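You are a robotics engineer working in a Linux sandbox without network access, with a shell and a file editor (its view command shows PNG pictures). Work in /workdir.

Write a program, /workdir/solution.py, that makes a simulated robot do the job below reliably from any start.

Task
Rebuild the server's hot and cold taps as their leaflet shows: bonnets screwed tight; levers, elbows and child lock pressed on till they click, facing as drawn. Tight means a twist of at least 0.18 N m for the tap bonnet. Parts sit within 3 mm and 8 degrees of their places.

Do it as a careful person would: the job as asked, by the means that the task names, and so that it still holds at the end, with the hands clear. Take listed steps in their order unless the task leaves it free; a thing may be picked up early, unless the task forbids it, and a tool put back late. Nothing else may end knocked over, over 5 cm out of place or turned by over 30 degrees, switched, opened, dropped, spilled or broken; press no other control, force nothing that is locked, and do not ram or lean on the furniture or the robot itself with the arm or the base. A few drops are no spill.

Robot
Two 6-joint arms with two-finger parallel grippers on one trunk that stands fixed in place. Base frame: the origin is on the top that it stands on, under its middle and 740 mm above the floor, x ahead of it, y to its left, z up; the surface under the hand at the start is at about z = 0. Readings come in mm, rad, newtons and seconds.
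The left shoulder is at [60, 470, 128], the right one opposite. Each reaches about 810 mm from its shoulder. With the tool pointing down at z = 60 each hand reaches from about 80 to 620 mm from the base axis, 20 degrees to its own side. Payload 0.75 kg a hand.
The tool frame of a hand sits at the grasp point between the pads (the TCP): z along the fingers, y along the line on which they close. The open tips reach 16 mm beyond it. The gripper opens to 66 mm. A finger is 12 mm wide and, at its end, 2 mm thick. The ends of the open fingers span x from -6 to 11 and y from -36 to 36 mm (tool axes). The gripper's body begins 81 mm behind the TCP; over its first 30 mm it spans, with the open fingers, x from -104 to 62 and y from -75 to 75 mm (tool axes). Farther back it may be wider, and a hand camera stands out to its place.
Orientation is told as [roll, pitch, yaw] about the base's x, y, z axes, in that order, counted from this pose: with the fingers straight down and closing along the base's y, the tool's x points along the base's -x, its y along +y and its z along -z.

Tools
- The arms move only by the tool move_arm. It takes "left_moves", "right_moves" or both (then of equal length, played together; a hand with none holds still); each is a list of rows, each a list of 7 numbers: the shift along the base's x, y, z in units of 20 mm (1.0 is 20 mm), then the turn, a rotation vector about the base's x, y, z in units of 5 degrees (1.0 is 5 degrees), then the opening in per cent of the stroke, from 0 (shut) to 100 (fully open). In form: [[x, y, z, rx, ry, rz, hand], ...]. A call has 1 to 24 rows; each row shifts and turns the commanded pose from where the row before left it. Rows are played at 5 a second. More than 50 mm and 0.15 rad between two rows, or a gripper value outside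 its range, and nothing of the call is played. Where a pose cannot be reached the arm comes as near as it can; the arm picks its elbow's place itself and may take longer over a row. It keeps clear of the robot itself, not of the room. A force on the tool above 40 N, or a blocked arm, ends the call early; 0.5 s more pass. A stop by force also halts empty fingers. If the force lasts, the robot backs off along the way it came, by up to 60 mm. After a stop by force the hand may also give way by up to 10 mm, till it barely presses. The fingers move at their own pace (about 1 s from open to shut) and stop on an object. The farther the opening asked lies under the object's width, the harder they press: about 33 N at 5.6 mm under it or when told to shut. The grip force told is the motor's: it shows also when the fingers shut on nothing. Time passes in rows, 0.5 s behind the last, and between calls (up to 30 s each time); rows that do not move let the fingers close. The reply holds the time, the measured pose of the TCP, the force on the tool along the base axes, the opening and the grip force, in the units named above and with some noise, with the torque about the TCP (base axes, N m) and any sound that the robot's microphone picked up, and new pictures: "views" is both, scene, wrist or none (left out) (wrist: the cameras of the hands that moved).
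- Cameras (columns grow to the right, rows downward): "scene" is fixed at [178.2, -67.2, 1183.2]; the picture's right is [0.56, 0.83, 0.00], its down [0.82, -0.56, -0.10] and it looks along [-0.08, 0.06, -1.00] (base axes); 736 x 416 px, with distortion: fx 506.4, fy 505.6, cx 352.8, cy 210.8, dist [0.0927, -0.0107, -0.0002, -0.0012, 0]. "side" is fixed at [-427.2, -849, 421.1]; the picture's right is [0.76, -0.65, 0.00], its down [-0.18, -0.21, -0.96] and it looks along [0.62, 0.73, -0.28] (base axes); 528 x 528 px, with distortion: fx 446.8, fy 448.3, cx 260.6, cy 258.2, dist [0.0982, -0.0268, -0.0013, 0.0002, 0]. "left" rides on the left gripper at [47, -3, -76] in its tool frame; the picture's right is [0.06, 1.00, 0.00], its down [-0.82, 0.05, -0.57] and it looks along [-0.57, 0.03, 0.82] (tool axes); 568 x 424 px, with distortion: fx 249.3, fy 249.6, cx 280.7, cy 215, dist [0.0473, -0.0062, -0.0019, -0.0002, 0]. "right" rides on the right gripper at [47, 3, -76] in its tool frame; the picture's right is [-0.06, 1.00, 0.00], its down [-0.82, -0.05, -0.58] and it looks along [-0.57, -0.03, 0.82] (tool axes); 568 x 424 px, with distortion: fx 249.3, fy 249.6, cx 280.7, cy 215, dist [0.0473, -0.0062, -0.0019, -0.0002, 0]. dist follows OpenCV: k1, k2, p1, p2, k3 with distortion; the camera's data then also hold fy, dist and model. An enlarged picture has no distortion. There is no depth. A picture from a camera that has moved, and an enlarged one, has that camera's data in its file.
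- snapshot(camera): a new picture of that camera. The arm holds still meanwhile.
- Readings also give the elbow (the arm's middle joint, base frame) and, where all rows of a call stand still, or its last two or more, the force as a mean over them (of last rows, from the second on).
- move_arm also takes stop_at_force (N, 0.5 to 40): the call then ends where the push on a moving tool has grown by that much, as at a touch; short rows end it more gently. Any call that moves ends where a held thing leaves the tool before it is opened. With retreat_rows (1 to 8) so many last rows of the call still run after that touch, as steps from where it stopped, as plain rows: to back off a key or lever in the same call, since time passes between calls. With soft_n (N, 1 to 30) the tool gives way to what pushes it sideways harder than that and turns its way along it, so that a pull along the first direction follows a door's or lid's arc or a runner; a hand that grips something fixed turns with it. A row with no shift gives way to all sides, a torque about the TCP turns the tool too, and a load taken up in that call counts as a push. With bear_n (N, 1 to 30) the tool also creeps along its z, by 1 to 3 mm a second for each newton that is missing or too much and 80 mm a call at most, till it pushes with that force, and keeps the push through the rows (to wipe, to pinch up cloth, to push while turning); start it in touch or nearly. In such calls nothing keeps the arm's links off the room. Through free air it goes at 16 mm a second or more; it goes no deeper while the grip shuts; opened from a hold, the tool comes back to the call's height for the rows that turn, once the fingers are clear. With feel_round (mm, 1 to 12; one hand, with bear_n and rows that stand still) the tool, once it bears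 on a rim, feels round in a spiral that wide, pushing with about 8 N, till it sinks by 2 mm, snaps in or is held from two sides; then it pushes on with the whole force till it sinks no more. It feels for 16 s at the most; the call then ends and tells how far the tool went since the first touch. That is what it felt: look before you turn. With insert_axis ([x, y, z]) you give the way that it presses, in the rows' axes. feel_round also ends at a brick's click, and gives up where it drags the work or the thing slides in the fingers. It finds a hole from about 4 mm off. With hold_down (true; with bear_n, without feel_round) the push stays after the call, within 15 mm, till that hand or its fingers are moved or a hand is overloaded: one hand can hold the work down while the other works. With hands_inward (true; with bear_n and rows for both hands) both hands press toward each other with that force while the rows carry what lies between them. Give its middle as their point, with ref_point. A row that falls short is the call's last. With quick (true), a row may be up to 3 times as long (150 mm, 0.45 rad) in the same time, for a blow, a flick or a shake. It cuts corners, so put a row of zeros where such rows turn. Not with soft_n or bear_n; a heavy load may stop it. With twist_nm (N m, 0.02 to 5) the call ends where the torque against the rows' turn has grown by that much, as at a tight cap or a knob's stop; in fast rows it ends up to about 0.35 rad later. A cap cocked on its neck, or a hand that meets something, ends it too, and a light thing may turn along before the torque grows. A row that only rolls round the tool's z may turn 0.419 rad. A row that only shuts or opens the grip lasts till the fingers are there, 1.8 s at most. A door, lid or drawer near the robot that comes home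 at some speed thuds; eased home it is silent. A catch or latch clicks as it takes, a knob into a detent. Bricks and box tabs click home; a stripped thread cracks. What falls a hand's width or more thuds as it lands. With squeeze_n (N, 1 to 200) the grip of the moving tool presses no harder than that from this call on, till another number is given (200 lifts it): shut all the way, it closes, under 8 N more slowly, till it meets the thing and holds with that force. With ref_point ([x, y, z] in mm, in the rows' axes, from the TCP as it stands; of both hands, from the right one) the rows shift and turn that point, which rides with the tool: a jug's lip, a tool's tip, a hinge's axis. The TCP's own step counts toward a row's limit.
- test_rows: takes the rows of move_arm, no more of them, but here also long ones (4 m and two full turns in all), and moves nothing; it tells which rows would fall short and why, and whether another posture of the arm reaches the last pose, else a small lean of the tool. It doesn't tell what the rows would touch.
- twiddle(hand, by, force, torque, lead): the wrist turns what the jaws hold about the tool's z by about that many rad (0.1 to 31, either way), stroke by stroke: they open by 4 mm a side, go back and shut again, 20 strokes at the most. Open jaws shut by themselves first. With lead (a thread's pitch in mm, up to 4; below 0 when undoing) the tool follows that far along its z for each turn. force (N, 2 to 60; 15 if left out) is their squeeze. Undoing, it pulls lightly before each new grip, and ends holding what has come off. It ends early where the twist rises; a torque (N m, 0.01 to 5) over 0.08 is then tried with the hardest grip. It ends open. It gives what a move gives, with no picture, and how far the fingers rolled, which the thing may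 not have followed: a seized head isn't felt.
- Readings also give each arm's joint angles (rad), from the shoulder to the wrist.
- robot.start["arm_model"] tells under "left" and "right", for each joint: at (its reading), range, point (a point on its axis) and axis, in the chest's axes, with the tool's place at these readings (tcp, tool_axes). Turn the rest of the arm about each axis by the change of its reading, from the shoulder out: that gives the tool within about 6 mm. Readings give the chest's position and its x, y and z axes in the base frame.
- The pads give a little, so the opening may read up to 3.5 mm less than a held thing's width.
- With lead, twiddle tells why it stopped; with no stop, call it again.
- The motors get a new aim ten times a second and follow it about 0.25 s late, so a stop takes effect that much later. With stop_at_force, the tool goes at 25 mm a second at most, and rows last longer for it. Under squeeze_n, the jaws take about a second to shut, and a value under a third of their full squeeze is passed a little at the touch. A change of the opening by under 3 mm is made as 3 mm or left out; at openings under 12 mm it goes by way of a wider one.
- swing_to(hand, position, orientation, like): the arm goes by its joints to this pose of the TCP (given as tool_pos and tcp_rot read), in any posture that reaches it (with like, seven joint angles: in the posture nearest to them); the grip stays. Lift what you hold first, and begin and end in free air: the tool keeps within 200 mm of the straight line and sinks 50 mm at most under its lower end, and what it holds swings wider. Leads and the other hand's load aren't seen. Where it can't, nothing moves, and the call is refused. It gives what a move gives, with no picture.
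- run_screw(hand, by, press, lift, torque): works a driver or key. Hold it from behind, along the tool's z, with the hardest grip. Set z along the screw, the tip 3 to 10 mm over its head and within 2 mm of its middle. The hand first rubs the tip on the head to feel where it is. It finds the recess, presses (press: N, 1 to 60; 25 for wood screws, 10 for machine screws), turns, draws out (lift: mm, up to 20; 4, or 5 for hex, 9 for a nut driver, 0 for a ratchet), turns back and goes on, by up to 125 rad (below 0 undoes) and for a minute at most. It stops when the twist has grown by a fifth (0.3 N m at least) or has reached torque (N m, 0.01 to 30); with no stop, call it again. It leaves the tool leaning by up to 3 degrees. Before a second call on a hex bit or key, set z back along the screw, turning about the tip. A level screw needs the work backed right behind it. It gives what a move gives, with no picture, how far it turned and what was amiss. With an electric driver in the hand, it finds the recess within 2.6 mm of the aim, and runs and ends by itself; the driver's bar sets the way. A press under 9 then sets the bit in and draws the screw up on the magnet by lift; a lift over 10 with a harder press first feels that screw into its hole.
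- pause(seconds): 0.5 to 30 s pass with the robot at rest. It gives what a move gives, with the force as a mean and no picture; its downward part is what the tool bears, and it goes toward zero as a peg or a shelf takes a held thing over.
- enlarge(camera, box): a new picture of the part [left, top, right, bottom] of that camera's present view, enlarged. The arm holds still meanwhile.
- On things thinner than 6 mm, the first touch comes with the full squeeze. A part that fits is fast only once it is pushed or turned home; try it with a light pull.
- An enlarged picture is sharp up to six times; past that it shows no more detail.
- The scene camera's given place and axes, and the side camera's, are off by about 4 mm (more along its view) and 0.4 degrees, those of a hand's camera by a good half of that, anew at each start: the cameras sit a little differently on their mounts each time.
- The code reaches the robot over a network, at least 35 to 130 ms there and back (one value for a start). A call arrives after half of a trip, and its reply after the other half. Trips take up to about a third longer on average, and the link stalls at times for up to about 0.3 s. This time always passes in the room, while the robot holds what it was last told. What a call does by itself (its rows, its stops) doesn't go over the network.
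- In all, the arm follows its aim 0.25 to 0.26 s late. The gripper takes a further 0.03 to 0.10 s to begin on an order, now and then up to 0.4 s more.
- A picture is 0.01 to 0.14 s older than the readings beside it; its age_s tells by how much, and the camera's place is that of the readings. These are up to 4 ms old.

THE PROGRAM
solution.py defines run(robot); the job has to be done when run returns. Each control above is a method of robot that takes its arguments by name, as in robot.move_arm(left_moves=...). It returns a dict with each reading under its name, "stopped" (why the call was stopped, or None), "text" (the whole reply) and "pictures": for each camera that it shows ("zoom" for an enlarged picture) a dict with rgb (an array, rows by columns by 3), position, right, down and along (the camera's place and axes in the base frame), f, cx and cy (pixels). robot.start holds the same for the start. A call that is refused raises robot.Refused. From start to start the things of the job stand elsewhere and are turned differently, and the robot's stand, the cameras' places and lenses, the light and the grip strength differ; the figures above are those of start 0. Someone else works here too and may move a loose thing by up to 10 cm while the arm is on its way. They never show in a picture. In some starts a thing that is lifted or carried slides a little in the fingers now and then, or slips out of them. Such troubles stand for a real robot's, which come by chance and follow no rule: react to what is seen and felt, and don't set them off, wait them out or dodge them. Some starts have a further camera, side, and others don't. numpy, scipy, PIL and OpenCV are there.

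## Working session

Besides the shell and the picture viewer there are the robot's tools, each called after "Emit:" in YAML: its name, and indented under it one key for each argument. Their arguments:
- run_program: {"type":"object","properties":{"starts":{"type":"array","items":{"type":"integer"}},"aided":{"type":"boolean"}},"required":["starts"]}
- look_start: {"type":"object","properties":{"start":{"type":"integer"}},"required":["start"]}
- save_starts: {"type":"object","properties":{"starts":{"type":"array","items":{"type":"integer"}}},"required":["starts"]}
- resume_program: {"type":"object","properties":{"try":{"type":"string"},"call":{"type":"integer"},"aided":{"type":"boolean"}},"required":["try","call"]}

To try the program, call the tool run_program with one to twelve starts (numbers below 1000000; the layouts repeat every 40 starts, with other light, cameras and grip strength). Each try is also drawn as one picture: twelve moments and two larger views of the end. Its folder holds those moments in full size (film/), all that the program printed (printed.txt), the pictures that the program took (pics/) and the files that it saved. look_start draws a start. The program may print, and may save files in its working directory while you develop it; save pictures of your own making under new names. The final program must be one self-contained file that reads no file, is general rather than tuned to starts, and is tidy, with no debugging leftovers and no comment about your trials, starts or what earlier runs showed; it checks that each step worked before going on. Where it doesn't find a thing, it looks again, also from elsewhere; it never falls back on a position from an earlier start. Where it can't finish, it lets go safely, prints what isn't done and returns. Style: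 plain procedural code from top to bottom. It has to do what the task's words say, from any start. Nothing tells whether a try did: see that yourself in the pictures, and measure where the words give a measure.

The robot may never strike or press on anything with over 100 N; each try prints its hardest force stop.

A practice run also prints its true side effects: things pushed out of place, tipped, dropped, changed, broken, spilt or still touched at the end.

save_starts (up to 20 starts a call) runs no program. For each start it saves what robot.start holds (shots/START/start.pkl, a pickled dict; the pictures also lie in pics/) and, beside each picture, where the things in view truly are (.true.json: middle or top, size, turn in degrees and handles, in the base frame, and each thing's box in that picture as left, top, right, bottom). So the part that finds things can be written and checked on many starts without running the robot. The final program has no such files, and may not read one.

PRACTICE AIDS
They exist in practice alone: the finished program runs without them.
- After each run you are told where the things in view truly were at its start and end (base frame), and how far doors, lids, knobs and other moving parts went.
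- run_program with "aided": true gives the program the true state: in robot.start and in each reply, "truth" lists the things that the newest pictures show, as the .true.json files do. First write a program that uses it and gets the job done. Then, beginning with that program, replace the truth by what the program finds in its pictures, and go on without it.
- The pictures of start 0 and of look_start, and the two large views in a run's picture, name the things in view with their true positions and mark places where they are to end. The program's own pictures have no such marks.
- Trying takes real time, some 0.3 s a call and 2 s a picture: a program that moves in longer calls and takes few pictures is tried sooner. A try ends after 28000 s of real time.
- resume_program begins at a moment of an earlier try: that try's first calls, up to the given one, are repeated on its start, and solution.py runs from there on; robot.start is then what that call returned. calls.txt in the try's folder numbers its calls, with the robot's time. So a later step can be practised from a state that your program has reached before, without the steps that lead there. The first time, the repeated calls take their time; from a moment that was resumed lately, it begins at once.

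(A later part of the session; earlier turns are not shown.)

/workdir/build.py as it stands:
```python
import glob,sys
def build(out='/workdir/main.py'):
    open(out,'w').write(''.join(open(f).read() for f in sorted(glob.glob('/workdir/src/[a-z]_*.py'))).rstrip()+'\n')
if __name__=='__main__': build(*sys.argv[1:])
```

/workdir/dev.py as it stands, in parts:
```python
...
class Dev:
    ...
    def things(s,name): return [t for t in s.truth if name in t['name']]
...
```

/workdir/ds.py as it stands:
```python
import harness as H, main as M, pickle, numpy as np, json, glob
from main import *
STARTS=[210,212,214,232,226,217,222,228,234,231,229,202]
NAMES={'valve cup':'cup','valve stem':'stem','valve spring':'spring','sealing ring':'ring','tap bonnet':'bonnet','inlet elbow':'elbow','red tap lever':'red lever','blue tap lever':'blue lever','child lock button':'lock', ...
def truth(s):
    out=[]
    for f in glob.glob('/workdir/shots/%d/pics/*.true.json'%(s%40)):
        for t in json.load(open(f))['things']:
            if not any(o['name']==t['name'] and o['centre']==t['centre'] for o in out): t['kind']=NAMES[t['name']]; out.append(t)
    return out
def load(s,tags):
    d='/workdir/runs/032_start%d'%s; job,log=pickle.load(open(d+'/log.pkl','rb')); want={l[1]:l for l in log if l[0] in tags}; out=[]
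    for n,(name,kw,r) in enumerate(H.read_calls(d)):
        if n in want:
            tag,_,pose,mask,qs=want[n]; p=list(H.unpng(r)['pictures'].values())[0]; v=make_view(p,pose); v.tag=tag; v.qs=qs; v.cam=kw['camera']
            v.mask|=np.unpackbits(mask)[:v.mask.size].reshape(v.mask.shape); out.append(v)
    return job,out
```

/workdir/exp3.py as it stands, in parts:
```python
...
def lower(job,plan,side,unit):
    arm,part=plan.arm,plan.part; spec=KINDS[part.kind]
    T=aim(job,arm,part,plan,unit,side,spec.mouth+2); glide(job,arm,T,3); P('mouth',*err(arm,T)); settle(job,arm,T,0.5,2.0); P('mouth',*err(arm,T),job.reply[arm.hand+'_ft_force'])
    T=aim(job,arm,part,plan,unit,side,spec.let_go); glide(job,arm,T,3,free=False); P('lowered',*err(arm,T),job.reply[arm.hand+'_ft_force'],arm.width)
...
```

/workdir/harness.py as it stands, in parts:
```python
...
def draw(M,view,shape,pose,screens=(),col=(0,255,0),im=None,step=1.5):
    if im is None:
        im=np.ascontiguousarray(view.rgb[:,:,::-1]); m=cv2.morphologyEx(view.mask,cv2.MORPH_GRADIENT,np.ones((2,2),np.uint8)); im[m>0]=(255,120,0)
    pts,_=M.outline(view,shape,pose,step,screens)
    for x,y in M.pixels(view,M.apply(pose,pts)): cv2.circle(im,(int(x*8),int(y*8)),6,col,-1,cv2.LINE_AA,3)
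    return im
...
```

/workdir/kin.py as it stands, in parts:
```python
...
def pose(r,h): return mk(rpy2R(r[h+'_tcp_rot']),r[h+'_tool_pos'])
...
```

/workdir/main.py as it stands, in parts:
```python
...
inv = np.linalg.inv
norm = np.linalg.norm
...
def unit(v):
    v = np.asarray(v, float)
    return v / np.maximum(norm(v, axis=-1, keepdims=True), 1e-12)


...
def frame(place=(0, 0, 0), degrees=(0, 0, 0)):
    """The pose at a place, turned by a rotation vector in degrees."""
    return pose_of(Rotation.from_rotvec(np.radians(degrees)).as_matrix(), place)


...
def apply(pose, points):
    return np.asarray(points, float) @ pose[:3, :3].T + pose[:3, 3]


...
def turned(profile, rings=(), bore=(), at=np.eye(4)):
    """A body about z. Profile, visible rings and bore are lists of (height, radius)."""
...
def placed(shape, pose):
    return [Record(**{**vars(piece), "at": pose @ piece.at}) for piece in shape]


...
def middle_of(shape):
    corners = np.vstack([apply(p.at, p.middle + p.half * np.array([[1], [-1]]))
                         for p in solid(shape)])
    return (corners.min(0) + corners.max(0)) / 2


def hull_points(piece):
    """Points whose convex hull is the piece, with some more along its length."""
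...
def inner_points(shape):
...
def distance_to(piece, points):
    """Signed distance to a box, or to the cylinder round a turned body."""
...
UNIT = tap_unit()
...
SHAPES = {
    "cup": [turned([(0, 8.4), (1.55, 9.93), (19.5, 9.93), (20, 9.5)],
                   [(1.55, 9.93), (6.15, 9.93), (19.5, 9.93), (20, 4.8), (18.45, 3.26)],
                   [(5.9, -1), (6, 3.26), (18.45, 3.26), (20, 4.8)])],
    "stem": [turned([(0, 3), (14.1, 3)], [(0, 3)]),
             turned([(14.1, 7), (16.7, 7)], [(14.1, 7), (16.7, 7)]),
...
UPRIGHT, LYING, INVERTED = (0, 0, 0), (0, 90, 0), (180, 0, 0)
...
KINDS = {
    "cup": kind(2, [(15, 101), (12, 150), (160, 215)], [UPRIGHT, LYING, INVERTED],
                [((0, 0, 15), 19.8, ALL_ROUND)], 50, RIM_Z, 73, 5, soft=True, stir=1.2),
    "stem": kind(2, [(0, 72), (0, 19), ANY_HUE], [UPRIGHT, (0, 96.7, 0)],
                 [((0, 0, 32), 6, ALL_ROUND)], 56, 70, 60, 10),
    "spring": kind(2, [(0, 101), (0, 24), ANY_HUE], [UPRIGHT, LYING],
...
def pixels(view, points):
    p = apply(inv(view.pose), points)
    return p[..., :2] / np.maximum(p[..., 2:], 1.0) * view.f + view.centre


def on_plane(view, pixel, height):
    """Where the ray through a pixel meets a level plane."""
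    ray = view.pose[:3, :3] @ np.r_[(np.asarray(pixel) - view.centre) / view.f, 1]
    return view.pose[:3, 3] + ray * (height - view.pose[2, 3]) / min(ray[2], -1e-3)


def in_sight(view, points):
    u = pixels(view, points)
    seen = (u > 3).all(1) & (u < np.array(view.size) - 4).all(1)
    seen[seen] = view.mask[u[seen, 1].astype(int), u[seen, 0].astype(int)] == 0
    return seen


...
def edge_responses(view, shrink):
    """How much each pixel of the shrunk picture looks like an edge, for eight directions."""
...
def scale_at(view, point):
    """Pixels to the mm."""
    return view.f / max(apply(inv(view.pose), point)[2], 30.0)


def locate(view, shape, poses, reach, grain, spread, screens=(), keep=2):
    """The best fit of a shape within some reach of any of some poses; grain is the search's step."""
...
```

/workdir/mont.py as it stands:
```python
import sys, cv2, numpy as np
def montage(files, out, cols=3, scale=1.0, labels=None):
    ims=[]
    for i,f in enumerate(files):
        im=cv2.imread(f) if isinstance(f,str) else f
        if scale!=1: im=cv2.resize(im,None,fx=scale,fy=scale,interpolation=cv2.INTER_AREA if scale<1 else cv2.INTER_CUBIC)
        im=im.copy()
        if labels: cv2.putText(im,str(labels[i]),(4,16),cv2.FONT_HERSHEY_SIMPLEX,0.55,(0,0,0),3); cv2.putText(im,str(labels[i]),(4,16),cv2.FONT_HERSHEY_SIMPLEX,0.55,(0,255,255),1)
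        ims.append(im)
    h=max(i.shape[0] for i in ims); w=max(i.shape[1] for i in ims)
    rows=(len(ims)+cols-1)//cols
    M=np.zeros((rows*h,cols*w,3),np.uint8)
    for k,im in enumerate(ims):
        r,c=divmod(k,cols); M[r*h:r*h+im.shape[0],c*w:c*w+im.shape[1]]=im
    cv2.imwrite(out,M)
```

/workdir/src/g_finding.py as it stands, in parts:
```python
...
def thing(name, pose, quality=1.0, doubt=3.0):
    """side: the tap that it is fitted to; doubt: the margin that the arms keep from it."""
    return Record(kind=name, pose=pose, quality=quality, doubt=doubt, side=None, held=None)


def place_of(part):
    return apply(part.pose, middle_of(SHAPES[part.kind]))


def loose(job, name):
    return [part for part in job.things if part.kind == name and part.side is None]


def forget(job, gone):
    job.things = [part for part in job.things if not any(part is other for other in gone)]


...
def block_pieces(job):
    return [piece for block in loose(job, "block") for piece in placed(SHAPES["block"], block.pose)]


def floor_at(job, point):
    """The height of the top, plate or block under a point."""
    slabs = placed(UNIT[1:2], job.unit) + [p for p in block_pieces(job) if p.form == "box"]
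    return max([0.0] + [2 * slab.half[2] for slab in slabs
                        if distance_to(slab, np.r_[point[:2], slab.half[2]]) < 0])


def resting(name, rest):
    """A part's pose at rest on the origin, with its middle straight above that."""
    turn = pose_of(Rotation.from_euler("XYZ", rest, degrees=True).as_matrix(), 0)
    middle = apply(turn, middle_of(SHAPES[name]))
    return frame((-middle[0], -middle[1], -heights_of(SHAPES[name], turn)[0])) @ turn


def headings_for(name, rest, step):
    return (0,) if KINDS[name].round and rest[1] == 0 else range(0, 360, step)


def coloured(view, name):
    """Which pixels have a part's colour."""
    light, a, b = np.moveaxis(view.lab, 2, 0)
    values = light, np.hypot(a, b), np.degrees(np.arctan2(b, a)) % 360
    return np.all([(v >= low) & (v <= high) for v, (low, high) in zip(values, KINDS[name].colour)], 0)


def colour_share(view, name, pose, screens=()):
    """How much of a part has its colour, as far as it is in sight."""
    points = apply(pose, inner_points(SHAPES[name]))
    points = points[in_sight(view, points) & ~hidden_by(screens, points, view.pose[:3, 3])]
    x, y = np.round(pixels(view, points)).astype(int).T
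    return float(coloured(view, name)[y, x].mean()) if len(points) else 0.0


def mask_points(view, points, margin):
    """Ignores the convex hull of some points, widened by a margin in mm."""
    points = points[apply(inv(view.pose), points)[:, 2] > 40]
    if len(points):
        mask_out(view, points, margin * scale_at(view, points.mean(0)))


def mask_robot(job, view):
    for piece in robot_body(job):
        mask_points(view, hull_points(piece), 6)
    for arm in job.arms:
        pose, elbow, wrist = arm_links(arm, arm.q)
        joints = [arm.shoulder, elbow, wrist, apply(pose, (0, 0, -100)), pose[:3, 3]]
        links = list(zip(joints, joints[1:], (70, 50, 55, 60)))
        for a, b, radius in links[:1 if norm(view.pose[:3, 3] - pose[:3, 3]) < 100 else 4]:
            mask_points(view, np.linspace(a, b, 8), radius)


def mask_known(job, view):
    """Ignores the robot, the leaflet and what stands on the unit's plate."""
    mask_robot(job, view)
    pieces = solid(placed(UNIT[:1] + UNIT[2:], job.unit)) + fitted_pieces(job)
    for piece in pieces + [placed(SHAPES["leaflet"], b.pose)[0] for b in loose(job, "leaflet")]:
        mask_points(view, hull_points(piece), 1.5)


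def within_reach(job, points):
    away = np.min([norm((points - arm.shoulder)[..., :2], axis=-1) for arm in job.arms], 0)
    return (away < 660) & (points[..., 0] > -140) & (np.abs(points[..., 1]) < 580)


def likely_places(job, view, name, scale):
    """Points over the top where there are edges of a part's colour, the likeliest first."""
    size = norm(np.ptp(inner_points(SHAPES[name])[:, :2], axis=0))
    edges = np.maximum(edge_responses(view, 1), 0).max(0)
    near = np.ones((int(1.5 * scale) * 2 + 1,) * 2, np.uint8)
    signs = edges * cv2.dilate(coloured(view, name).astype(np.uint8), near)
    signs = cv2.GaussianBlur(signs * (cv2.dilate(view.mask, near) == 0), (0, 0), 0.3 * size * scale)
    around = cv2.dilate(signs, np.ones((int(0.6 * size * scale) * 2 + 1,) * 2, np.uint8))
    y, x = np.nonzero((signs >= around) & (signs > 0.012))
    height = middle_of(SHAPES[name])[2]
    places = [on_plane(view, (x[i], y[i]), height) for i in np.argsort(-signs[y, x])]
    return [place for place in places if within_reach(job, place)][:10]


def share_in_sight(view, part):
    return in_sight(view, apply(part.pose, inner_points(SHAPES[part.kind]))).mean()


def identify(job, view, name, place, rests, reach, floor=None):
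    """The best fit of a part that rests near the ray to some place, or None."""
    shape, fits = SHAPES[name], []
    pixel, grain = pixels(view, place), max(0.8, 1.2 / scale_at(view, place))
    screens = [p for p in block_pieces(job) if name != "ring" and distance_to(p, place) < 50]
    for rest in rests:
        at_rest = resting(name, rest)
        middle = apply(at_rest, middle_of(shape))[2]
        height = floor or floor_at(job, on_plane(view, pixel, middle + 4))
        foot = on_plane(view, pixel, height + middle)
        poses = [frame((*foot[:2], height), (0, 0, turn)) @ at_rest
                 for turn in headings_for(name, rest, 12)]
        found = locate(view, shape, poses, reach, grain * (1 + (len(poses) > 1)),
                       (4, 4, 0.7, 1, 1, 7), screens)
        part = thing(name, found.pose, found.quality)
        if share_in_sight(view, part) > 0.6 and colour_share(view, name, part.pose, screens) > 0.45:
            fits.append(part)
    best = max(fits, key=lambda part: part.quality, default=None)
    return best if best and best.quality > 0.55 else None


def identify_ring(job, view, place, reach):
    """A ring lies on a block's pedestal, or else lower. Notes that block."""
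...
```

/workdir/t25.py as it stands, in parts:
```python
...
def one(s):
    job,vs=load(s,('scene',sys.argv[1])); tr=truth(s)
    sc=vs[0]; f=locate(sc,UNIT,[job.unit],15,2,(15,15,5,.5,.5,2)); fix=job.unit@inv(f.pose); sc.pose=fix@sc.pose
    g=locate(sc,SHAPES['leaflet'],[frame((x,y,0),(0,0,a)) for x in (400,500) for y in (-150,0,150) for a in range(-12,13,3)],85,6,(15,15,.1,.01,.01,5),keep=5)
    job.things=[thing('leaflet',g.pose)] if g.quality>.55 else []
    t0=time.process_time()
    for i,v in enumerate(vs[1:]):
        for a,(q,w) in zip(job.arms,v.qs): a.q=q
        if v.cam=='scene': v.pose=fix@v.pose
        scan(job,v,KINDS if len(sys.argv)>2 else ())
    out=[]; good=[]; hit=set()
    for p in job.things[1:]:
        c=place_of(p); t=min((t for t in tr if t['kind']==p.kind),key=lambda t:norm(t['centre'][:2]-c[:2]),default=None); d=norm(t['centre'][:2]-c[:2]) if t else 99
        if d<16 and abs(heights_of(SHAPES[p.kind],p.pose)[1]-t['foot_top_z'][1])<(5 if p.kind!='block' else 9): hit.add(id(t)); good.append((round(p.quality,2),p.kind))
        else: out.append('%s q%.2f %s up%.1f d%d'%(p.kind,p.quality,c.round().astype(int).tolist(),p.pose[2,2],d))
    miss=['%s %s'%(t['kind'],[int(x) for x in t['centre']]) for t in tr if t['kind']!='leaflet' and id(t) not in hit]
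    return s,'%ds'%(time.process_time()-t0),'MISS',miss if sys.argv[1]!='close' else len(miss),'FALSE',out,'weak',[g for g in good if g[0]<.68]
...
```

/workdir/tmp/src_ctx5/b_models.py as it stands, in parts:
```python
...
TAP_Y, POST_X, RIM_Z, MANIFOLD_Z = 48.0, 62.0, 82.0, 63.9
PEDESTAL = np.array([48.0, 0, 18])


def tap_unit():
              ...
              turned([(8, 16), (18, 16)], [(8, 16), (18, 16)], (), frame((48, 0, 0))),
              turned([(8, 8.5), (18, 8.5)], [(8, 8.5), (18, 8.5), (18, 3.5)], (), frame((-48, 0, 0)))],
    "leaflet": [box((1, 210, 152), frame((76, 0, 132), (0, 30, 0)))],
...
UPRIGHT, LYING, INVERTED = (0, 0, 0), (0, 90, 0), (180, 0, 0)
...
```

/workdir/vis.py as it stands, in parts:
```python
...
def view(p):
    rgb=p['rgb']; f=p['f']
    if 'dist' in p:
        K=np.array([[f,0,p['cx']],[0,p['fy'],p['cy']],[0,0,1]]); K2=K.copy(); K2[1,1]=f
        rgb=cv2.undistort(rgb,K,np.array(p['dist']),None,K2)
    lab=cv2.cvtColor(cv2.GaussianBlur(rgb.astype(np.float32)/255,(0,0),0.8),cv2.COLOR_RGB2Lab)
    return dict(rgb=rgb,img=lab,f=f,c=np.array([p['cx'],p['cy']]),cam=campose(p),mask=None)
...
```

View /workdir/tmp/a.png

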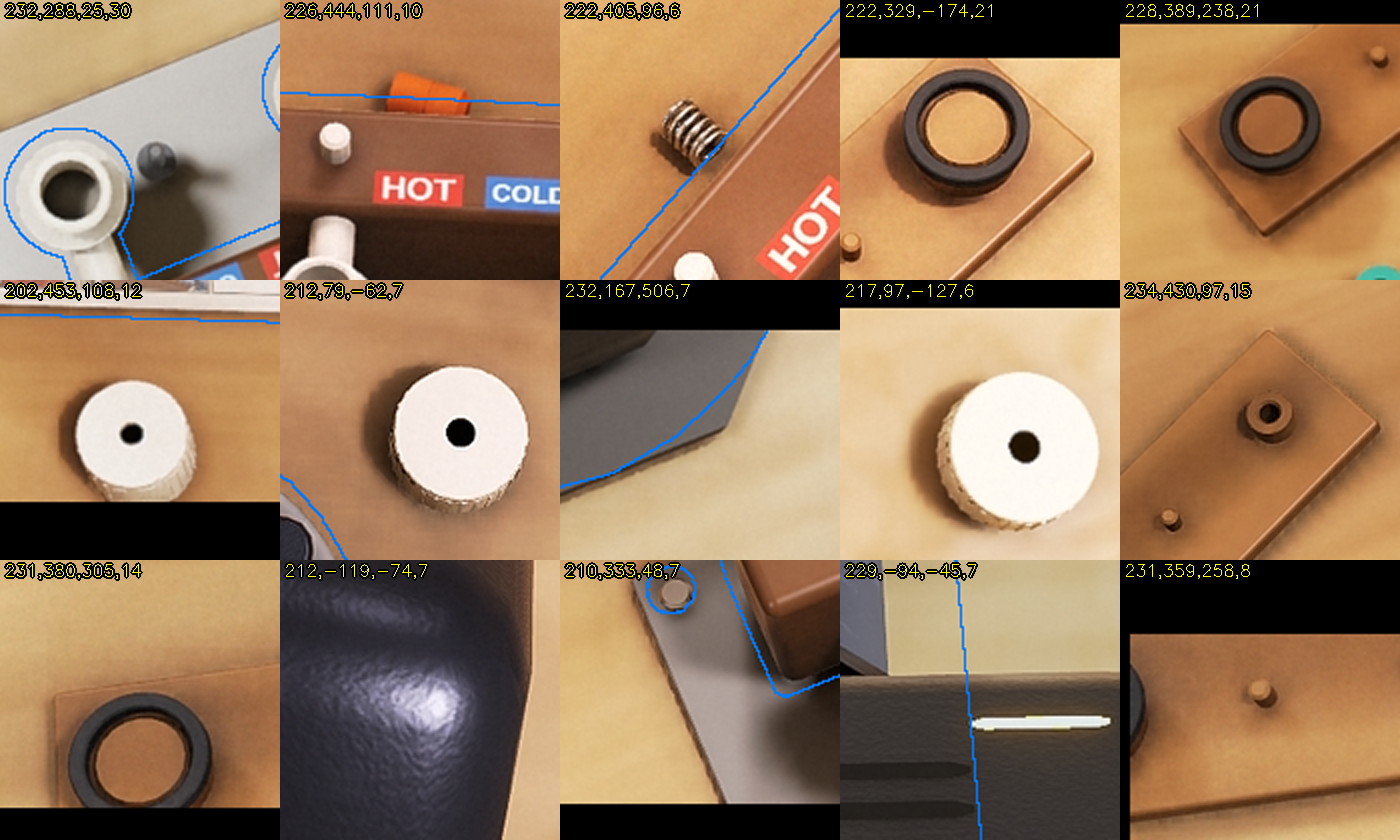

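```bash
cd /workdir && python - <<'E'
p='src/g_finding.py'; s=open(p).read()
a=s.index('def likely_places'); b=s.index('def share_in_sight')
s=s[:a]+'''def likely_places(job, view, name, scale):
    """Points over the top where there are edges of a part's colour, the likeliest first."""
    shrink = max(1, round(scale / 1.8))
    edges = np.maximum(edge_responses(view, shrink), 0).max(0)
    right, masked = (cv2.resize(x, edges.shape[::-1], interpolation=cv2.INTER_NEAREST)
                     for x in (coloured(view, name).astype(np.uint8), view.mask))
    size = norm(np.ptp(inner_points(SHAPES[name])[:, :2], axis=0)) * scale / shrink
    near = np.ones((5, 5), np.uint8)
    signs = edges * cv2.dilate(right, near) * (cv2.dilate(masked, near) == 0)
    signs = cv2.GaussianBlur(signs, (0, 0), 0.3 * size)
    around = cv2.dilate(signs, np.ones((int(0.6 * size) * 2 + 1,) * 2, np.uint8))
    y, x = np.nonzero((signs >= around) & (signs > 0.012))
    height = middle_of(SHAPES[name])[2]
    places = [on_plane(view, shrink * np.array([x[i], y[i]]), height)
              for i in np.argsort(-signs[y, x])]
    return [place for place in places if within_reach(job, place)][:10]


def shows_coils(view, pose):
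    """Whether light and dark alternate along a spring's axis."""
    u = pixels(view, apply(pose, np.outer(np.linspace(1, 14, 40), [0, 0, 1]))).astype(np.float32)
    light = cv2.remap(view.rgb, u[None], None, cv2.INTER_LINEAR)[0].mean(1) * np.hanning(40)
    waves = np.abs(np.fft.rfft(light, 160))
    return waves[16:32].max() > 0.06 * waves[0]


'''+s[b:]
s=s.replace('''        if share_in_sight(view, part) > 0.6 and colour_share''','''        if name == "spring" and rest == LYING and not shows_coils(view, part.pose):
            continue
        if share_in_sight(view, part) > 0.6 and colour_share''')
s=s.replace("mask_points(view, hull_points(piece), 6)","mask_points(view, hull_points(piece), 10)")
open(p,'w').write(s)
E
python build.py; cat > t28.py <<'E'
from ds import *
import sys
for a in sys.argv[2:]:
    k,s,x,y,z=a.split(','); s=int(s); p=np.array([x,y,z],float); job,vs=load(s,('scene',sys.argv[1]))
    sc=vs[0]; f=locate(sc,UNIT,[job.unit],15,2,(15,15,5,.5,.5,2)); fix=job.unit@inv(f.pose); job.things=[]
    for v in vs[1:]:
        if v.cam=='scene': v.pose=fix@v.pose
        if not in_sight(v,p[None])[0]: continue
        for arm,(q,w) in zip(job.arms,v.qs): arm.q=q
        mask_known(job,v); scale=scale_at(v,on_plane(v,np.array(v.size)/2,0))
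        pl=[q for q in likely_places(job,v,k,scale) if norm(pixels(v,q)-pixels(v,p))<25*scale]; print(a,pixels(v,p).round(),round(scale,1),[(norm(pixels(v,q)-pixels(v,p))/scale).round() for q in pl])
        lo=M.locate
        def loc(v,sh,*aa,**kk):
            r=lo(v,sh,*aa,**kk); print('    ',len(sh),'q%.2f'%r.quality,r.count,r.pose[:3,3].round(),'col %.2f'%colour_share(v,k,r.pose)); return r
        M.locate=loc
        for q in pl: r=identify_ring(job,v,q,12) if k=='ring' else identify(job,v,k,q,KINDS[k].rests[:KINDS[k].usual],12); print('  ->',r and round(r.quality,2))
        M.locate=lo
E
python t28.py tile ring,222,329,-174,21 ring,228,389,238,21 spring,222,405,96,6 bonnet,202,453,108,12 stem,232,288,25,30
```

```text
ring,222,329,-174,21 [701. 393.] 1.6 [np.float64(13.0)]
     1 q0.45 313 [ 332. -172.   18.] col 0.46
     1 q0.46 320 [ 338. -180.   -0.] col 0.51
  -> None
ring,222,329,-174,21 [698.  41.] 1.7 [np.float64(24.0)]
     1 q0.39 337 [ 340. -182.   17.] col 0.15
     1 q0.46 102 [ 364. -207.   -0.] col 0.48
  -> None
ring,222,329,-174,21 [ 70. 393.] 1.7 [np.float64(14.0)]
     1 q0.40 307 [ 333. -172.   18.] col 0.48
     1 q0.43 320 [ 338. -181.   -0.] col 0.56
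  -> None
ring,222,329,-174,21 [74. 41.] 1.7 [np.float64(24.0)]
     1 q0.40 336 [ 340. -182.   17.] col 0.16
     1 q0.45 101 [ 363. -208.   -1.] col 0.44
  -> None
ring,228,389,238,21 [197.  58.] 1.4 [np.float64(9.0)]
     1 q0.73 351 [396. 234.  18.] col 0.79
     3 q0.71 273 [418. 195.  -0.] col 0.00
  -> 0.73
spring,222,405,96,6 [297. 314.] 1.7 [np.float64(6.0)]
     1 q0.65 93 [402.  96.  -1.] col 0.38
     1 q0.55 74 [409.  91.   7.] col 0.75
  -> None
bonnet,202,453,108,12 [385. 376.] 1.5 []
bonnet,202,453,108,12 [385.  26.] 1.5 [np.float64(17.0)]
     1 q0.21 241 [459. 116.  -0.] col 0.65
  -> None
stem,232,288,25,30 [617.  87.] 1.4 [np.float64(23.0), np.float64(7.0)]
     3 q0.39 187 [314.  36.   4.] col 1.00
  -> None
     3 q0.63 97 [295.  18.   4.] col 0.47
  -> None
```

```bash
cd /workdir && python - <<'E'
p='src/g_finding.py'; s=open(p).read()
a=s.index('def likely_places'); 
s=s[:a]+'''def footprint(name):
    return norm(np.ptp(inner_points(SHAPES[name])[:, :2], axis=0))


def likely_pixels(job, view, name):
    """Pixels over the top where there are edges of a part's colour, the likeliest first."""
    scale = scale_at(view, on_plane(view, np.array(view.size) / 2, 0))
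    shrink = max(1, round(scale / 1.8))
    edges = np.maximum(edge_responses(view, shrink), 0).max(0)
    right, masked = (cv2.resize(x, edges.shape[::-1], interpolation=cv2.INTER_NEAREST)
                     for x in (coloured(view, name).astype(np.uint8), view.mask))
    size, near = footprint(name) * scale / shrink, np.ones((5, 5), np.uint8)
    signs = edges * cv2.dilate(right, near) * (cv2.dilate(masked, near) == 0)
    signs = cv2.GaussianBlur(signs, (0, 0), 0.3 * size)
    around = cv2.dilate(signs, np.ones((int(0.6 * size) * 2 + 1,) * 2, np.uint8))
    y, x = np.nonzero((signs >= around) & (signs > 0.012))
    peaks = shrink * np.c_[x, y][np.argsort(-signs[y, x])]
    return [peak for peak in peaks if within_reach(job, on_plane(view, peak, 10))][:10]


def shows_coils(view, pose):
    """Whether light and dark alternate along a spring's axis."""
    u = pixels(view, apply(pose, np.outer(np.linspace(1, 14, 40), [0, 0, 1]))).astype(np.float32)
    light = cv2.remap(view.rgb, u[None], None, cv2.INTER_LINEAR)[0].mean(1) * np.hanning(40)
    waves = np.abs(np.fft.rfft(light, 160))
    return waves[16:32].max() > 0.06 * waves[0]


def share_in_sight(view, part):
    return in_sight(view, apply(part.pose, inner_points(SHAPES[part.kind]))).mean()


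def looks_right(view, part, screens):
    if part.quality < 0.55 or share_in_sight(view, part) < 0.6:
        return False
    if part.kind == "spring" and part.pose[2, 2] < 0.5:
        return shows_coils(view, part.pose)
    return colour_share(view, part.kind, part.pose, screens) > 0.45


def identify(job, view, name, pixel, rests, floor=None):
    """The best fit of a part that rests near some pixel, or None."""
    shape, finds, place = SHAPES[name], [], on_plane(view, pixel, 10)
    grain = max(0.8, 1.2 / scale_at(view, place))
    screens = [p for p in block_pieces(job) if name != "ring" and distance_to(p, place) < 50]
    for rest in rests:
        at_rest = resting(name, rest)
        middle = apply(at_rest, middle_of(shape))[2]
        height = floor or floor_at(job, on_plane(view, pixel, middle + 4))
        foot = on_plane(view, pixel, height + middle)
        poses = [frame((*foot[:2], height), (0, 0, turn)) @ at_rest
                 for turn in headings_for(name, rest, 12)]
        found = locate(view, shape, poses, 6 + 0.45 * footprint(name),
                       grain * (1 + (len(poses) > 1)), (4, 4, 0.7, 1, 1, 7), screens)
        finds.append(thing(name, found.pose, found.quality))
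    return max((part for part in finds if looks_right(view, part, screens)),
               key=lambda part: part.quality, default=None)


def identify_ring(job, view, pixel):
    """A ring lies on a block's pedestal, or else lower. Notes that block."""
    ring = identify(job, view, "ring", pixel, [UPRIGHT], PEDESTAL[2])
    if ring:
        centre = ring.pose[:3, 3]
        poses = [frame(centre, (0, 0, turn)) @ frame(-PEDESTAL) for turn in range(0, 360, 5)]
        found = locate(view, SHAPES["block"], poses, 3, 2.0, (3, 3, 0.5, 0.3, 0.3, 3),
                       placed(SHAPES["ring"], ring.pose))
        if found.quality > 0.45 and found.count > 120:
            note(job, thing("block", found.pose, found.quality * min(found.count / 250, 1), 1.5))
        if any(norm(apply(block.pose, PEDESTAL) - centre) < 12 for block in loose(job, "block")):
            return ring
    ring = identify(job, view, "ring", pixel, [UPRIGHT])
    return ring and thing("ring", ring.pose, 0.8 * ring.quality)


def note(job, part):
    """Adds a find, unless something that fits better is known to lie there."""
    def same_place(other):
        gap = norm((place_of(other) - place_of(part))[:2])
        if other.kind == part.kind:
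            return gap < (0.7 * footprint(part.kind) if part.kind in KINDS else 60)
        return gap < 10 and other.kind in KINDS and part.kind in KINDS

    rivals = [other for other in job.things if other.side is None and same_place(other)]
    if all(part.quality > other.quality for other in rivals):
        forget(job, rivals)
        job.things.append(part)


def wanted(job, name):
    """How many parts of a kind are still to be fitted."""
    return KINDS[name].count - sum(part.kind == name and part.side is not None for part in job.things)


def scan(job, view, every_way=()):
    """Notes the loose parts in a picture. Some kinds may lie in any way, the others as usual."""
    mask_known(job, view)
    finds = [identify_ring(job, view, pixel) for pixel in likely_pixels(job, view, "ring")]
    for name, spec in KINDS.items():
        if name != "ring" and wanted(job, name):
            rests = spec.rests if name in every_way else spec.rests[:spec.usual]
            finds += [identify(job, view, name, pixel, rests)
                      for pixel in likely_pixels(job, view, name)]
    for part in sorted(filter(None, finds), key=lambda part: -part.quality):
        if share_in_sight(view, part) > 0.5:
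            note(job, part)
            for piece in placed(SHAPES[part.kind], part.pose):
                mask_points(view, hull_points(piece), 2)
'''
open(p,'w').write(s)
p='src/b_models.py'; s=open(p).read()
s=s.replace('''              turned([(8, 8.5), (18, 8.5)], [(8, 8.5), (18, 8.5), (18, 3.5)], (), frame((-48, 0, 0)))],''','''              turned([(8, 3.5), (16, 3.5)], [(16, 3.5)]),
              turned([(8, 8.5), (18, 8.5)], [(8, 8.5), (18, 8.5), (18, 3.5)], (), frame((-48, 0, 0)))],''')
open(p,'w').write(s)
E
python build.py; sed -i "s/        else: out.append/        elif p.kind!='block' or d<90: out.append/" t25.py; python t25.py tile; python t25.py close;  python t25.py wtile
```

```text
210 17s MISS [] FALSE [spring q0.55 [440, -186, 7] up-0.0 d247, stem q0.58 [254, 51, 26] up1.0 d164] weak [(0.65, block)]
212 20s MISS [] FALSE [spring q0.58 [-119, -79, 7] up1.0 d398] weak []
214 18s MISS [] FALSE [spring q0.60 [360, 278, 7] up-0.0 d404] weak [(0.61, block)]
232 15s MISS [] FALSE [] weak []
226 17s MISS [elbow [444, 111, 10]] FALSE [spring q0.60 [441, 272, 15] up0.0 d239, spring q0.66 [423, -139, 15] up-0.0 d140, spring q0.59 [-57, -255, 7] up-0.0 d401, spring q0.56 [-139, -207, 7] up1.0 d459, stem q0.55 [-131, -136, 26] up1.0 d570] weak []
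217 22s MISS [] FALSE [] weak [(0.65, block)]
222 20s MISS [spring [405, 96, 6]] FALSE [stem q0.62 [401, 102, 26] up1.0 d251, spring q0.66 [289, 328, 15] up-0.0 d259] weak [(0.64, block)]
228 16s MISS [] FALSE [stem q0.63 [392, 217, 26] up1.0 d196, spring q0.61 [446, 150, 7] up-0.0 d173, spring q0.69 [380, -253, 15] up-0.0 d280] weak []
234 14s MISS [] FALSE [] weak []
231 23s MISS [] FALSE [spring q0.56 [348, -167, 15] up-0.0 d182] weak [(0.64, block)]
229 23s MISS [] FALSE [spring q0.80 [-95, -54, 6] up-0.0 d322] weak []
202 18s MISS [] FALSE [] weak []
210 7s MISS 9 FALSE [] weak [(0.57, block), (0.66, spring)]
212 4s MISS 10 FALSE [] weak [(0.6, spring)]
214 8s MISS 8 FALSE [spring q0.66 [315, -225, 6] up-0.0 d54] weak [(0.66, spring), (0.62, spring)]
232 6s MISS 12 FALSE [] weak [(0.59, spring)]
226 4s MISS 11 FALSE [] weak [(0.66, ring)]
217 8s MISS 8 FALSE [] weak [(0.66, spring), (0.44, block)]
222 6s MISS 8 FALSE [] weak [(0.64, spring), (0.53, block)]
228 5s MISS 8 FALSE [] weak [(0.47, block), (0.64, spring)]
234 7s MISS 8 FALSE [] weak []
231 3s MISS 10 FALSE [] weak [(0.48, block)]
229 6s MISS 9 FALSE [] weak []
202 5s MISS 9 FALSE [] weak [(0.47, block), (0.67, spring)]
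210 40s MISS [spring [290, 11, 12]] FALSE [spring q0.67 [423, -303, 7] up1.0 d310, spring q0.61 [238, -87, 6] up0.0 d111, spring q0.65 [619, 323, 6] up0.0 d453, spring q0.66 [625, -324, 6] up0.0 d473, spring q0.61 [440, -186, 15] up-0.0 d247, spring q0.55 [316, 283, 7] up1.0 d273, ring q0.53 [328, 284, 2] up1.0 d32] weak []
212 36s MISS [spring [270, 9, 12]] FALSE [spring q0.61 [289, 222, 15] up-0.0 d213, spring q0.61 [612, 317, 6] up0.0 d460] weak []
214 37s MISS [stem [269, 7, 30]] FALSE [stem q0.55 [346, 252, 26] up1.0 d256, spring q0.68 [335, 170, 15] up-0.0 d356, spring q0.68 [618, 318, 7] up0.0 d575, spring q0.67 [637, -321, 6] up0.0 d301, spring q0.73 [318, -156, 7] up-0.0 d59] weak [(0.66, block)]
232 31s MISS [stem [288, 25, 30]] FALSE [spring q0.56 [703, -593, 7] up1.0 d433, spring q0.72 [316, -177, 15] up-0.0 d170, spring q0.65 [657, -305, 6] up0.0 d312] weak [(0.65, block)]
226 31s MISS [elbow [444, 111, 10]] FALSE [spring q0.57 [484, -554, 7] up1.0 d516] weak [(0.64, block)]
217 37s MISS [ring [427, 303, 21]] FALSE [] weak []
222 39s MISS [spring [405, 96, 6]] FALSE [spring q0.55 [663, -553, 7] up1.0 d579, spring q0.56 [290, 325, 15] up-0.0 d256, spring q0.66 [260, 193, 7] up1.0 d174] weak [(0.6, cup), (0.66, block)]
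228 39s MISS [blue lever [263, -15, 10], elbow [498, -258, 8]] FALSE [spring q0.67 [397, 218, 7] up0.0 d105, elbow q0.57 [493, -278, 10] up-0.0 d20, spring q0.64 [627, 319, 6] up0.0 d206, spring q0.69 [625, -316, 7] up0.0 d524] weak []
234 32s MISS [spring [323, -58, 12], spring [415, -45, 8]] FALSE [spring q0.64 [232, -120, 6] up0.0 d109, spring q0.60 [425, 102, 15] up1.0 d147, spring q0.66 [637, 330, 6] up0.0 d435, spring q0.66 [346, -235, 14] up-0.0 d178, spring q0.63 [237, 121, 7] up0.0 d198, spring q0.61 [424, 90, 15] up1.0 d134] weak []
231 36s MISS [] FALSE [spring q0.65 [171, 15, 6] up0.0 d339, spring q0.67 [240, -172, 6] up0.0 d159, spring q0.55 [700, -575, 7] up1.0 d500, spring q0.61 [359, 208, 15] up-0.0 d79, spring q0.64 [623, 315, 6] up0.0 d206, spring q0.69 [302, 154, 11] up-0.0 d152, spring q0.72 [351, -168, 15] up-0.0 d183, spring q0.67 [623, -329, 7] up0.0 d359] weak [(0.59, cup)]
229 31s MISS [stem [277, -129, 26], lock [-89, -215, 7]] FALSE [spring q0.71 [230, 319, 7] up1.0 d215, spring q0.58 [161, -121, 7] up1.0 d67] weak []
202 37s MISS [] FALSE [spring q0.55 [348, 249, 7] up-0.0 d326, spring q0.69 [735, -480, 7] up1.0 d387, spring q0.67 [358, 164, 15] up0.0 d264, spring q0.67 [651, 321, 6] up0.0 d587, spring q0.56 [436, 118, 7] up1.0 d295] weak []
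```

```bash
cd /workdir && cat > t29.py <<'E'
from ds import *
from mont import montage
import sys
ims=[];lab=[]
for s in (232,212,214,222,226,228):
    job,vs=load(s,('close',)); job.things=[]
    for t in truth(s):
        if t['kind']!='spring': continue
        p=np.array(t['centre'],float); c=[v for v in vs if in_sight(v,p[None])[0]]
        if not c: continue
        v=min(c,key=lambda v:np.abs((pixels(v,p)-np.array(v.size)/2)/v.size).max())
        r=identify(job,v,'spring',pixels(v,p),KINDS['spring'].rests); im=np.ascontiguousarray(v.rgb[:,:,::-1]); u=pixels(v,place_of(r) if r else p).astype(int)
        for k in (0,1):
            if k and r: im=H.draw(M,v,SHAPES['spring'],r.pose,im=im.copy(),step=3)
            ims.append(np.pad(im,((200,200),(200,200),(0,0)))[u[1]+165:u[1]+235,u[0]+165:u[0]+235]); lab.append('%d %s'%(s,r and round(r.quality,2)))
montage(ims,'tmp/a.png',8,2.6,lab)
E
python t29.py
```

```text
(no output)
```

View /workdir/tmp/a.png

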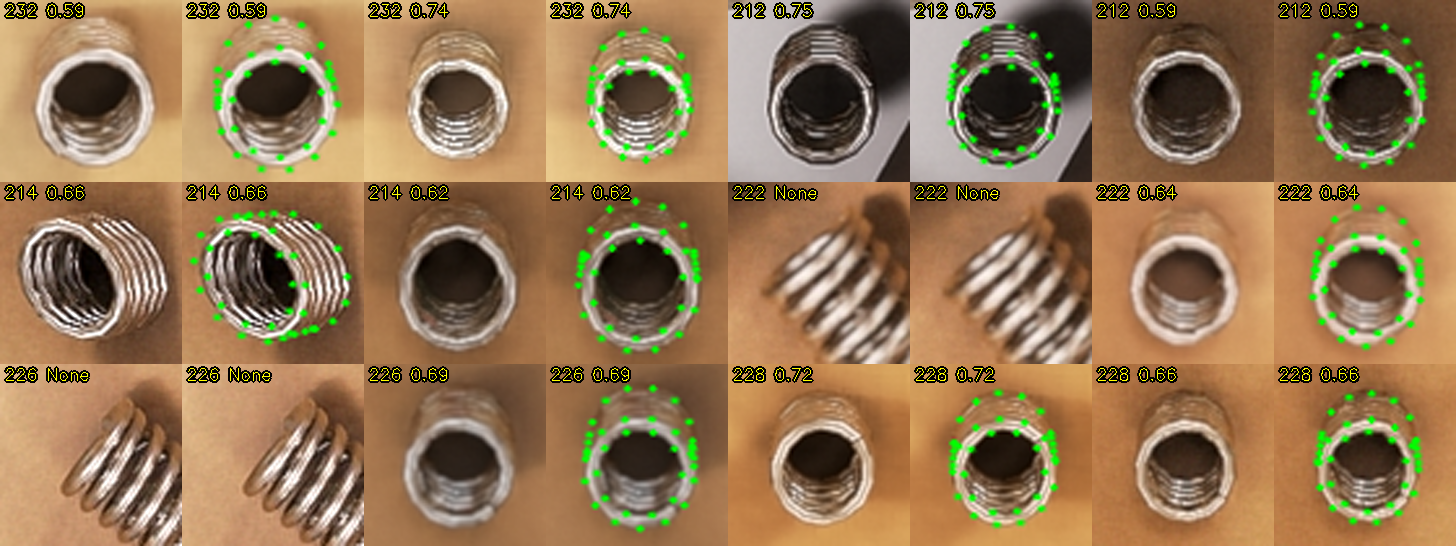

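```bash
cd /workdir && cat > t30.py <<'E'
from ds import *
import sys
from multiprocessing import Pool
def one(s):
    job,vs=load(s,('scene','tile','close')+(('wtile',) if s in(222,226,231,234) else ())); job.things=[]; out=[]
    sc=vs[0]; f=locate(sc,UNIT,[job.unit],15,2,(15,15,5,.5,.5,2)); fix=job.unit@inv(f.pose)
    tr=[t for t in truth(s) if t['kind']=='spring' and t['tilt']>45]
    def lr(view,part,screens):
        if part.quality>.35 and share_in_sight(view,part)>.5:
            u=pixels(view,apply(part.pose,np.stack(np.meshgrid(np.linspace(1,14,40),[-2.5,0,2.5]),-1).reshape(-1,2)@np.array([[0,0,1],apply(inv(part.pose),part.pose[:3,3]+np.cross(part.pose[:3,2],[0,0,1]))]))).astype(np.float32).reshape(3,40,2)
            light=cv2.remap(view.rgb,u,None,cv2.INTER_LINEAR).mean(2); w=np.abs(np.fft.rfft((light-light.mean(1,keepdims=True))*np.hanning(40),160)).mean(0)
            k=14+w[14:30].argmax(); ok=any(norm(t['centre'][:2]-place_of(part)[:2])<14 for t in tr)
            out.append((ok,s,view.tag,round(part.quality,2),k,round(w[k]/10,1),round(w[k]/w[6:12].mean(),1),round(scale_at(view,part.pose[:3,3]),1),place_of(part).round().tolist()))
        return False
    M.looks_right=lr
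    for v in vs[1:]:
        if v.cam=='scene': v.pose=fix@v.pose
        for a,(q,w) in zip(job.arms,v.qs): a.q=q
        mask_known(job,v)
        for px in likely_pixels(job,v,'spring'): identify(job,v,'spring',px,[LYING])
    return out
with Pool(2) as p: R=sum(p.map(one,[222,226,231,234,228,229,214,210]),[])
f=lambda r:print(*[str(x).replace('np.float64','').replace('np.int64','') for x in r])
for r in R:
    if r[0]: f(r)
print(len(R))
for r in sorted([r for r in R if not r[0] and r[5]>8],key=lambda r:-r[6])[:14]: f(r)
E
python t30.py
```

```text
True 222 tile 0.55 14 15.9 0.6 1.8 [408.0, 98.0, 7.0]
True 222 close 0.51 14 17.9 0.6 3.6 [411.0, 99.0, 6.0]
True 226 tile 0.78 14 16.6 0.7 1.4 [295.0, 88.0, 7.0]
True 226 tile 0.83 14 8.4 0.5 1.4 [302.0, 87.0, 7.0]
True 226 wtile 0.7 18 42.3 3.2 1.1 [296.0, 87.0, 6.0]
True 226 close 0.56 15 13.5 0.3 3.3 [297.0, 90.0, 6.0]
1212
False 231 wtile 0.67 16 41.9 2.5 1.3 [262.0, -326.0, 6.0]
False 210 tile 0.41 20 8.6 2.4 1.6 [536.0, -69.0, 6.0]
False 231 wtile 0.78 16 8.5 2.2 1.2 [439.0, -119.0, 7.0]
False 214 tile 0.7 18 24.2 2.0 1.7 [563.0, 64.0, 7.0]
False 234 tile 0.58 18 10.0 1.7 1.4 [580.0, -65.0, 7.0]
False 229 tile 0.62 14 26.0 1.5 1.8 [486.0, -158.0, 6.0]
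False 214 tile 0.67 14 30.7 1.5 1.7 [491.0, -94.0, 7.0]
False 231 tile 0.63 16 18.9 1.4 1.7 [651.0, 245.0, 6.0]
False 234 tile 0.66 14 24.1 1.4 1.3 [591.0, -207.0, 7.0]
False 214 tile 0.68 14 29.4 1.4 1.7 [491.0, -94.0, 7.0]
False 210 tile 0.65 14 24.2 1.4 1.6 [590.0, -154.0, 7.0]
False 229 tile 0.53 14 39.0 1.3 1.8 [458.0, -178.0, 6.0]
False 226 close 0.4 24 14.9 1.2 3.6 [242.0, 198.0, 6.0]
False 234 tile 0.74 19 10.8 1.2 1.4 [548.0, -269.0, 7.0]
```

```bash
cd /workdir && python - <<'E'
p='src/g_finding.py'; s=open(p).read()
a=s.index('def shows_coils'); b=s.index('def identify_ring')
s=s[:a]+'''def coils_near(view, point):
    """The pixel and the heading of a lying spring, told by the stripes of its coils, or None."""
    x, y = np.meshgrid(*[np.arange(-24, 24, 0.5)] * 2)
    u = pixels(view, point + np.stack([x, y, 0 * x], -1)).astype(np.float32)
    light = cv2.remap(view.rgb, u, None, cv2.INTER_LINEAR, None, cv2.BORDER_REPLICATE).mean(2)
    light -= cv2.GaussianBlur(light, (0, 0), 3)
    unrest = np.sqrt(cv2.GaussianBlur(light ** 2, (0, 0), 7)) + 3
    turns, stripes = np.radians(np.arange(0, 180, 4)), []
    for turn in turns:
        phase = (x * np.cos(turn) + y * np.sin(turn)) * 2 * np.pi / COIL_PITCH
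        wave = cv2.GaussianBlur(np.dstack([light * np.cos(phase), light * np.sin(phase)]), (0, 0), 7)
        stripes.append(norm(wave, axis=2) * (np.hypot(x, y) < 14))
    k, i, j = np.unravel_index(np.argmax(stripes), np.shape(stripes))
    return (u[i, j], np.degrees(turns[k])) if stripes[k][i, j] > 0.42 * unrest[i, j] else None


def share_in_sight(view, part):
    return in_sight(view, apply(part.pose, inner_points(SHAPES[part.kind]))).mean()


def identify(job, view, name, pixel, rest, floor=None):
    """A part that rests in a certain way near some pixel, or None."""
    shape, at_rest, place = SHAPES[name], resting(name, rest), on_plane(view, pixel, 11)
    turns = (0,) if KINDS[name].round and rest[1] == 0 else range(0, 360, 12)
    reach, coiled = 6 + 0.45 * footprint(name), name == "spring" and rest == LYING
    if coiled:
        coils = coils_near(view, place)
        if coils is None:
            return None
        pixel, turns, reach = coils[0], coils[1:], 3
    middle = apply(at_rest, middle_of(shape))[2]
    floor = floor or floor_at(job, on_plane(view, pixel, middle + 4))
    foot = on_plane(view, pixel, floor + middle)[:2]
    poses = [frame((*foot, floor), (0, 0, turn)) @ at_rest for turn in turns]
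    grain = max(0.8, 1.2 / scale_at(view, place)) * (1 + (len(poses) > 1))
    screens = [p for p in block_pieces(job) if name != "ring" and distance_to(p, place) < 50]
    found = locate(view, shape, poses, reach, grain, (4, 4, 0.7, 1, 1, 2 if coiled else 7), screens)
    part = thing(name, found.pose, found.quality + 0.15 * coiled)
    if part.quality > 0.5 and share_in_sight(view, part) > 0.6 and (
            colour_share(view, name, part.pose, screens) > (0.25 if name == "spring" else 0.45)):
        return part
    return None


'''+s[b:]
s=s.replace('''pixel, [UPRIGHT], PEDESTAL[2])''','''pixel, UPRIGHT, PEDESTAL[2])''').replace('''pixel, [UPRIGHT])''','''pixel, UPRIGHT)''')
s=s.replace('''            finds += [identify(job, view, name, pixel, rests)
                      for pixel in likely_pixels(job, view, name)]''','''            finds += [identify(job, view, name, pixel, rest)
                      for pixel in likely_pixels(job, view, name) for rest in rests]''')
a=s.index('def headings_for'); b=s.index('def coloured'); s=s[:a]+s[b:]
open(p,'w').write(s)
p='src/b_models.py'; s=open(p).read()
s=s.replace('''PEDESTAL = np.array([48.0, 0, 18])
''','''PEDESTAL = np.array([48.0, 0, 18])
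COIL_PITCH = 2.9
''')
open(p,'w').write(s)
E
python build.py; cat > t30.py <<'E'
from ds import *
import sys,inspect
from multiprocessing import Pool
src=inspect.getsource(M.coils_near).replace("return (u[i, j], np.degrees(turns[k])) if stripes[k][i, j] > 0.42 * unrest[i, j] else None","return stripes[k][i,j]/unrest[i,j],stripes[k][i,j],np.degrees(turns[k]),point+[x[i,j],y[i,j],0]").replace('coils_near','cn')
exec(src)
def one(s):
    job,vs=load(s,('scene','tile','close','wtile')); out=[]
    sc=vs[0]; f=locate(sc,UNIT,[job.unit],15,2,(15,15,5,.5,.5,2)); fix=job.unit@inv(f.pose); sc.pose=fix@sc.pose
    g=locate(sc,SHAPES['leaflet'],[frame((x,y,0),(0,0,a)) for x in (400,500) for y in (-150,0,150) for a in range(-12,13,3)],85,6,(15,15,.1,.01,.01,5),keep=5); job.things=[thing('leaflet',g.pose)]
    tr=[t for t in truth(s) if t['kind']=='spring' and t['tilt']>45]
    for v in vs[1:]:
        if v.cam=='scene': v.pose=fix@v.pose
        for a,(q,w) in zip(job.arms,v.qs): a.q=q
        mask_known(job,v)
        for px in likely_pixels(job,v,'spring'):
            r=cn(v,on_plane(v,px,11)); ok=[t['yaw'] for t in tr if norm(t['centre'][:2]-r[3][:2])<14]
            out.append((ok,s,v.tag,round(r[0],2),round(r[1],1),round(r[2]),r[3].round().tolist()))
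    return out
with Pool(2) as p: R=sum(p.map(one,[222,226,231,234,228,229,214,210]),[])
f=lambda r:print(*[str(x).replace('np.float64','').replace('np.int64','') for x in r])
for r in R:
    if r[0]: f(r)
print(len(R))
for r in sorted([r for r in R if not r[0]],key=lambda r:-r[3])[:14]: f(r)
E
python t30.py
```

```text
[85.0] 222 tile 0.48 26.9 176 [409.0, 95.0, 11.0]
[85.0] 222 close 0.47 23.2 0 [409.0, 96.0, 11.0]
[85.0] 226 tile 0.45 20.8 0 [294.0, 87.0, 11.0]
[85.0] 226 tile 0.23 7.0 168 [287.0, 86.0, 11.0]
[85.0] 226 tile 0.46 22.0 0 [295.0, 87.0, 11.0]
[85.0] 226 tile 0.24 7.4 172 [287.0, 86.0, 11.0]
[85.0] 226 wtile 0.52 24.4 4 [297.0, 86.0, 11.0]
[85.0] 226 close 0.49 28.8 4 [296.0, 88.0, 11.0]
2178
[] 222 tile 0.39 6.4 44 [404.0, 360.0, 11.0]
[] 210 tile 0.39 11.8 68 [272.0, 18.0, 11.0]
[] 226 close 0.38 9.4 140 [224.0, 194.0, 11.0]
[] 229 tile 0.38 8.0 0 [641.0, 556.0, 11.0]
[] 214 wtile 0.38 8.3 96 [145.0, 167.0, 11.0]
[] 214 wtile 0.38 8.3 96 [145.0, 167.0, 11.0]
[] 229 tile 0.37 6.9 0 [641.0, 529.0, 11.0]
[] 229 tile 0.36 8.2 0 [641.0, 576.0, 11.0]
[] 214 close 0.36 7.5 0 [351.0, -29.0, 11.0]
[] 210 tile 0.36 13.7 156 [252.0, -66.0, 11.0]
[] 210 tile 0.36 14.5 156 [253.0, -65.0, 11.0]
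[] 210 tile 0.36 12.5 0 [247.0, -120.0, 11.0]
[] 222 tile 0.35 10.1 40 [249.0, 67.0, 11.0]
[] 222 tile 0.35 11.6 40 [266.0, 3.0, 11.0]
```

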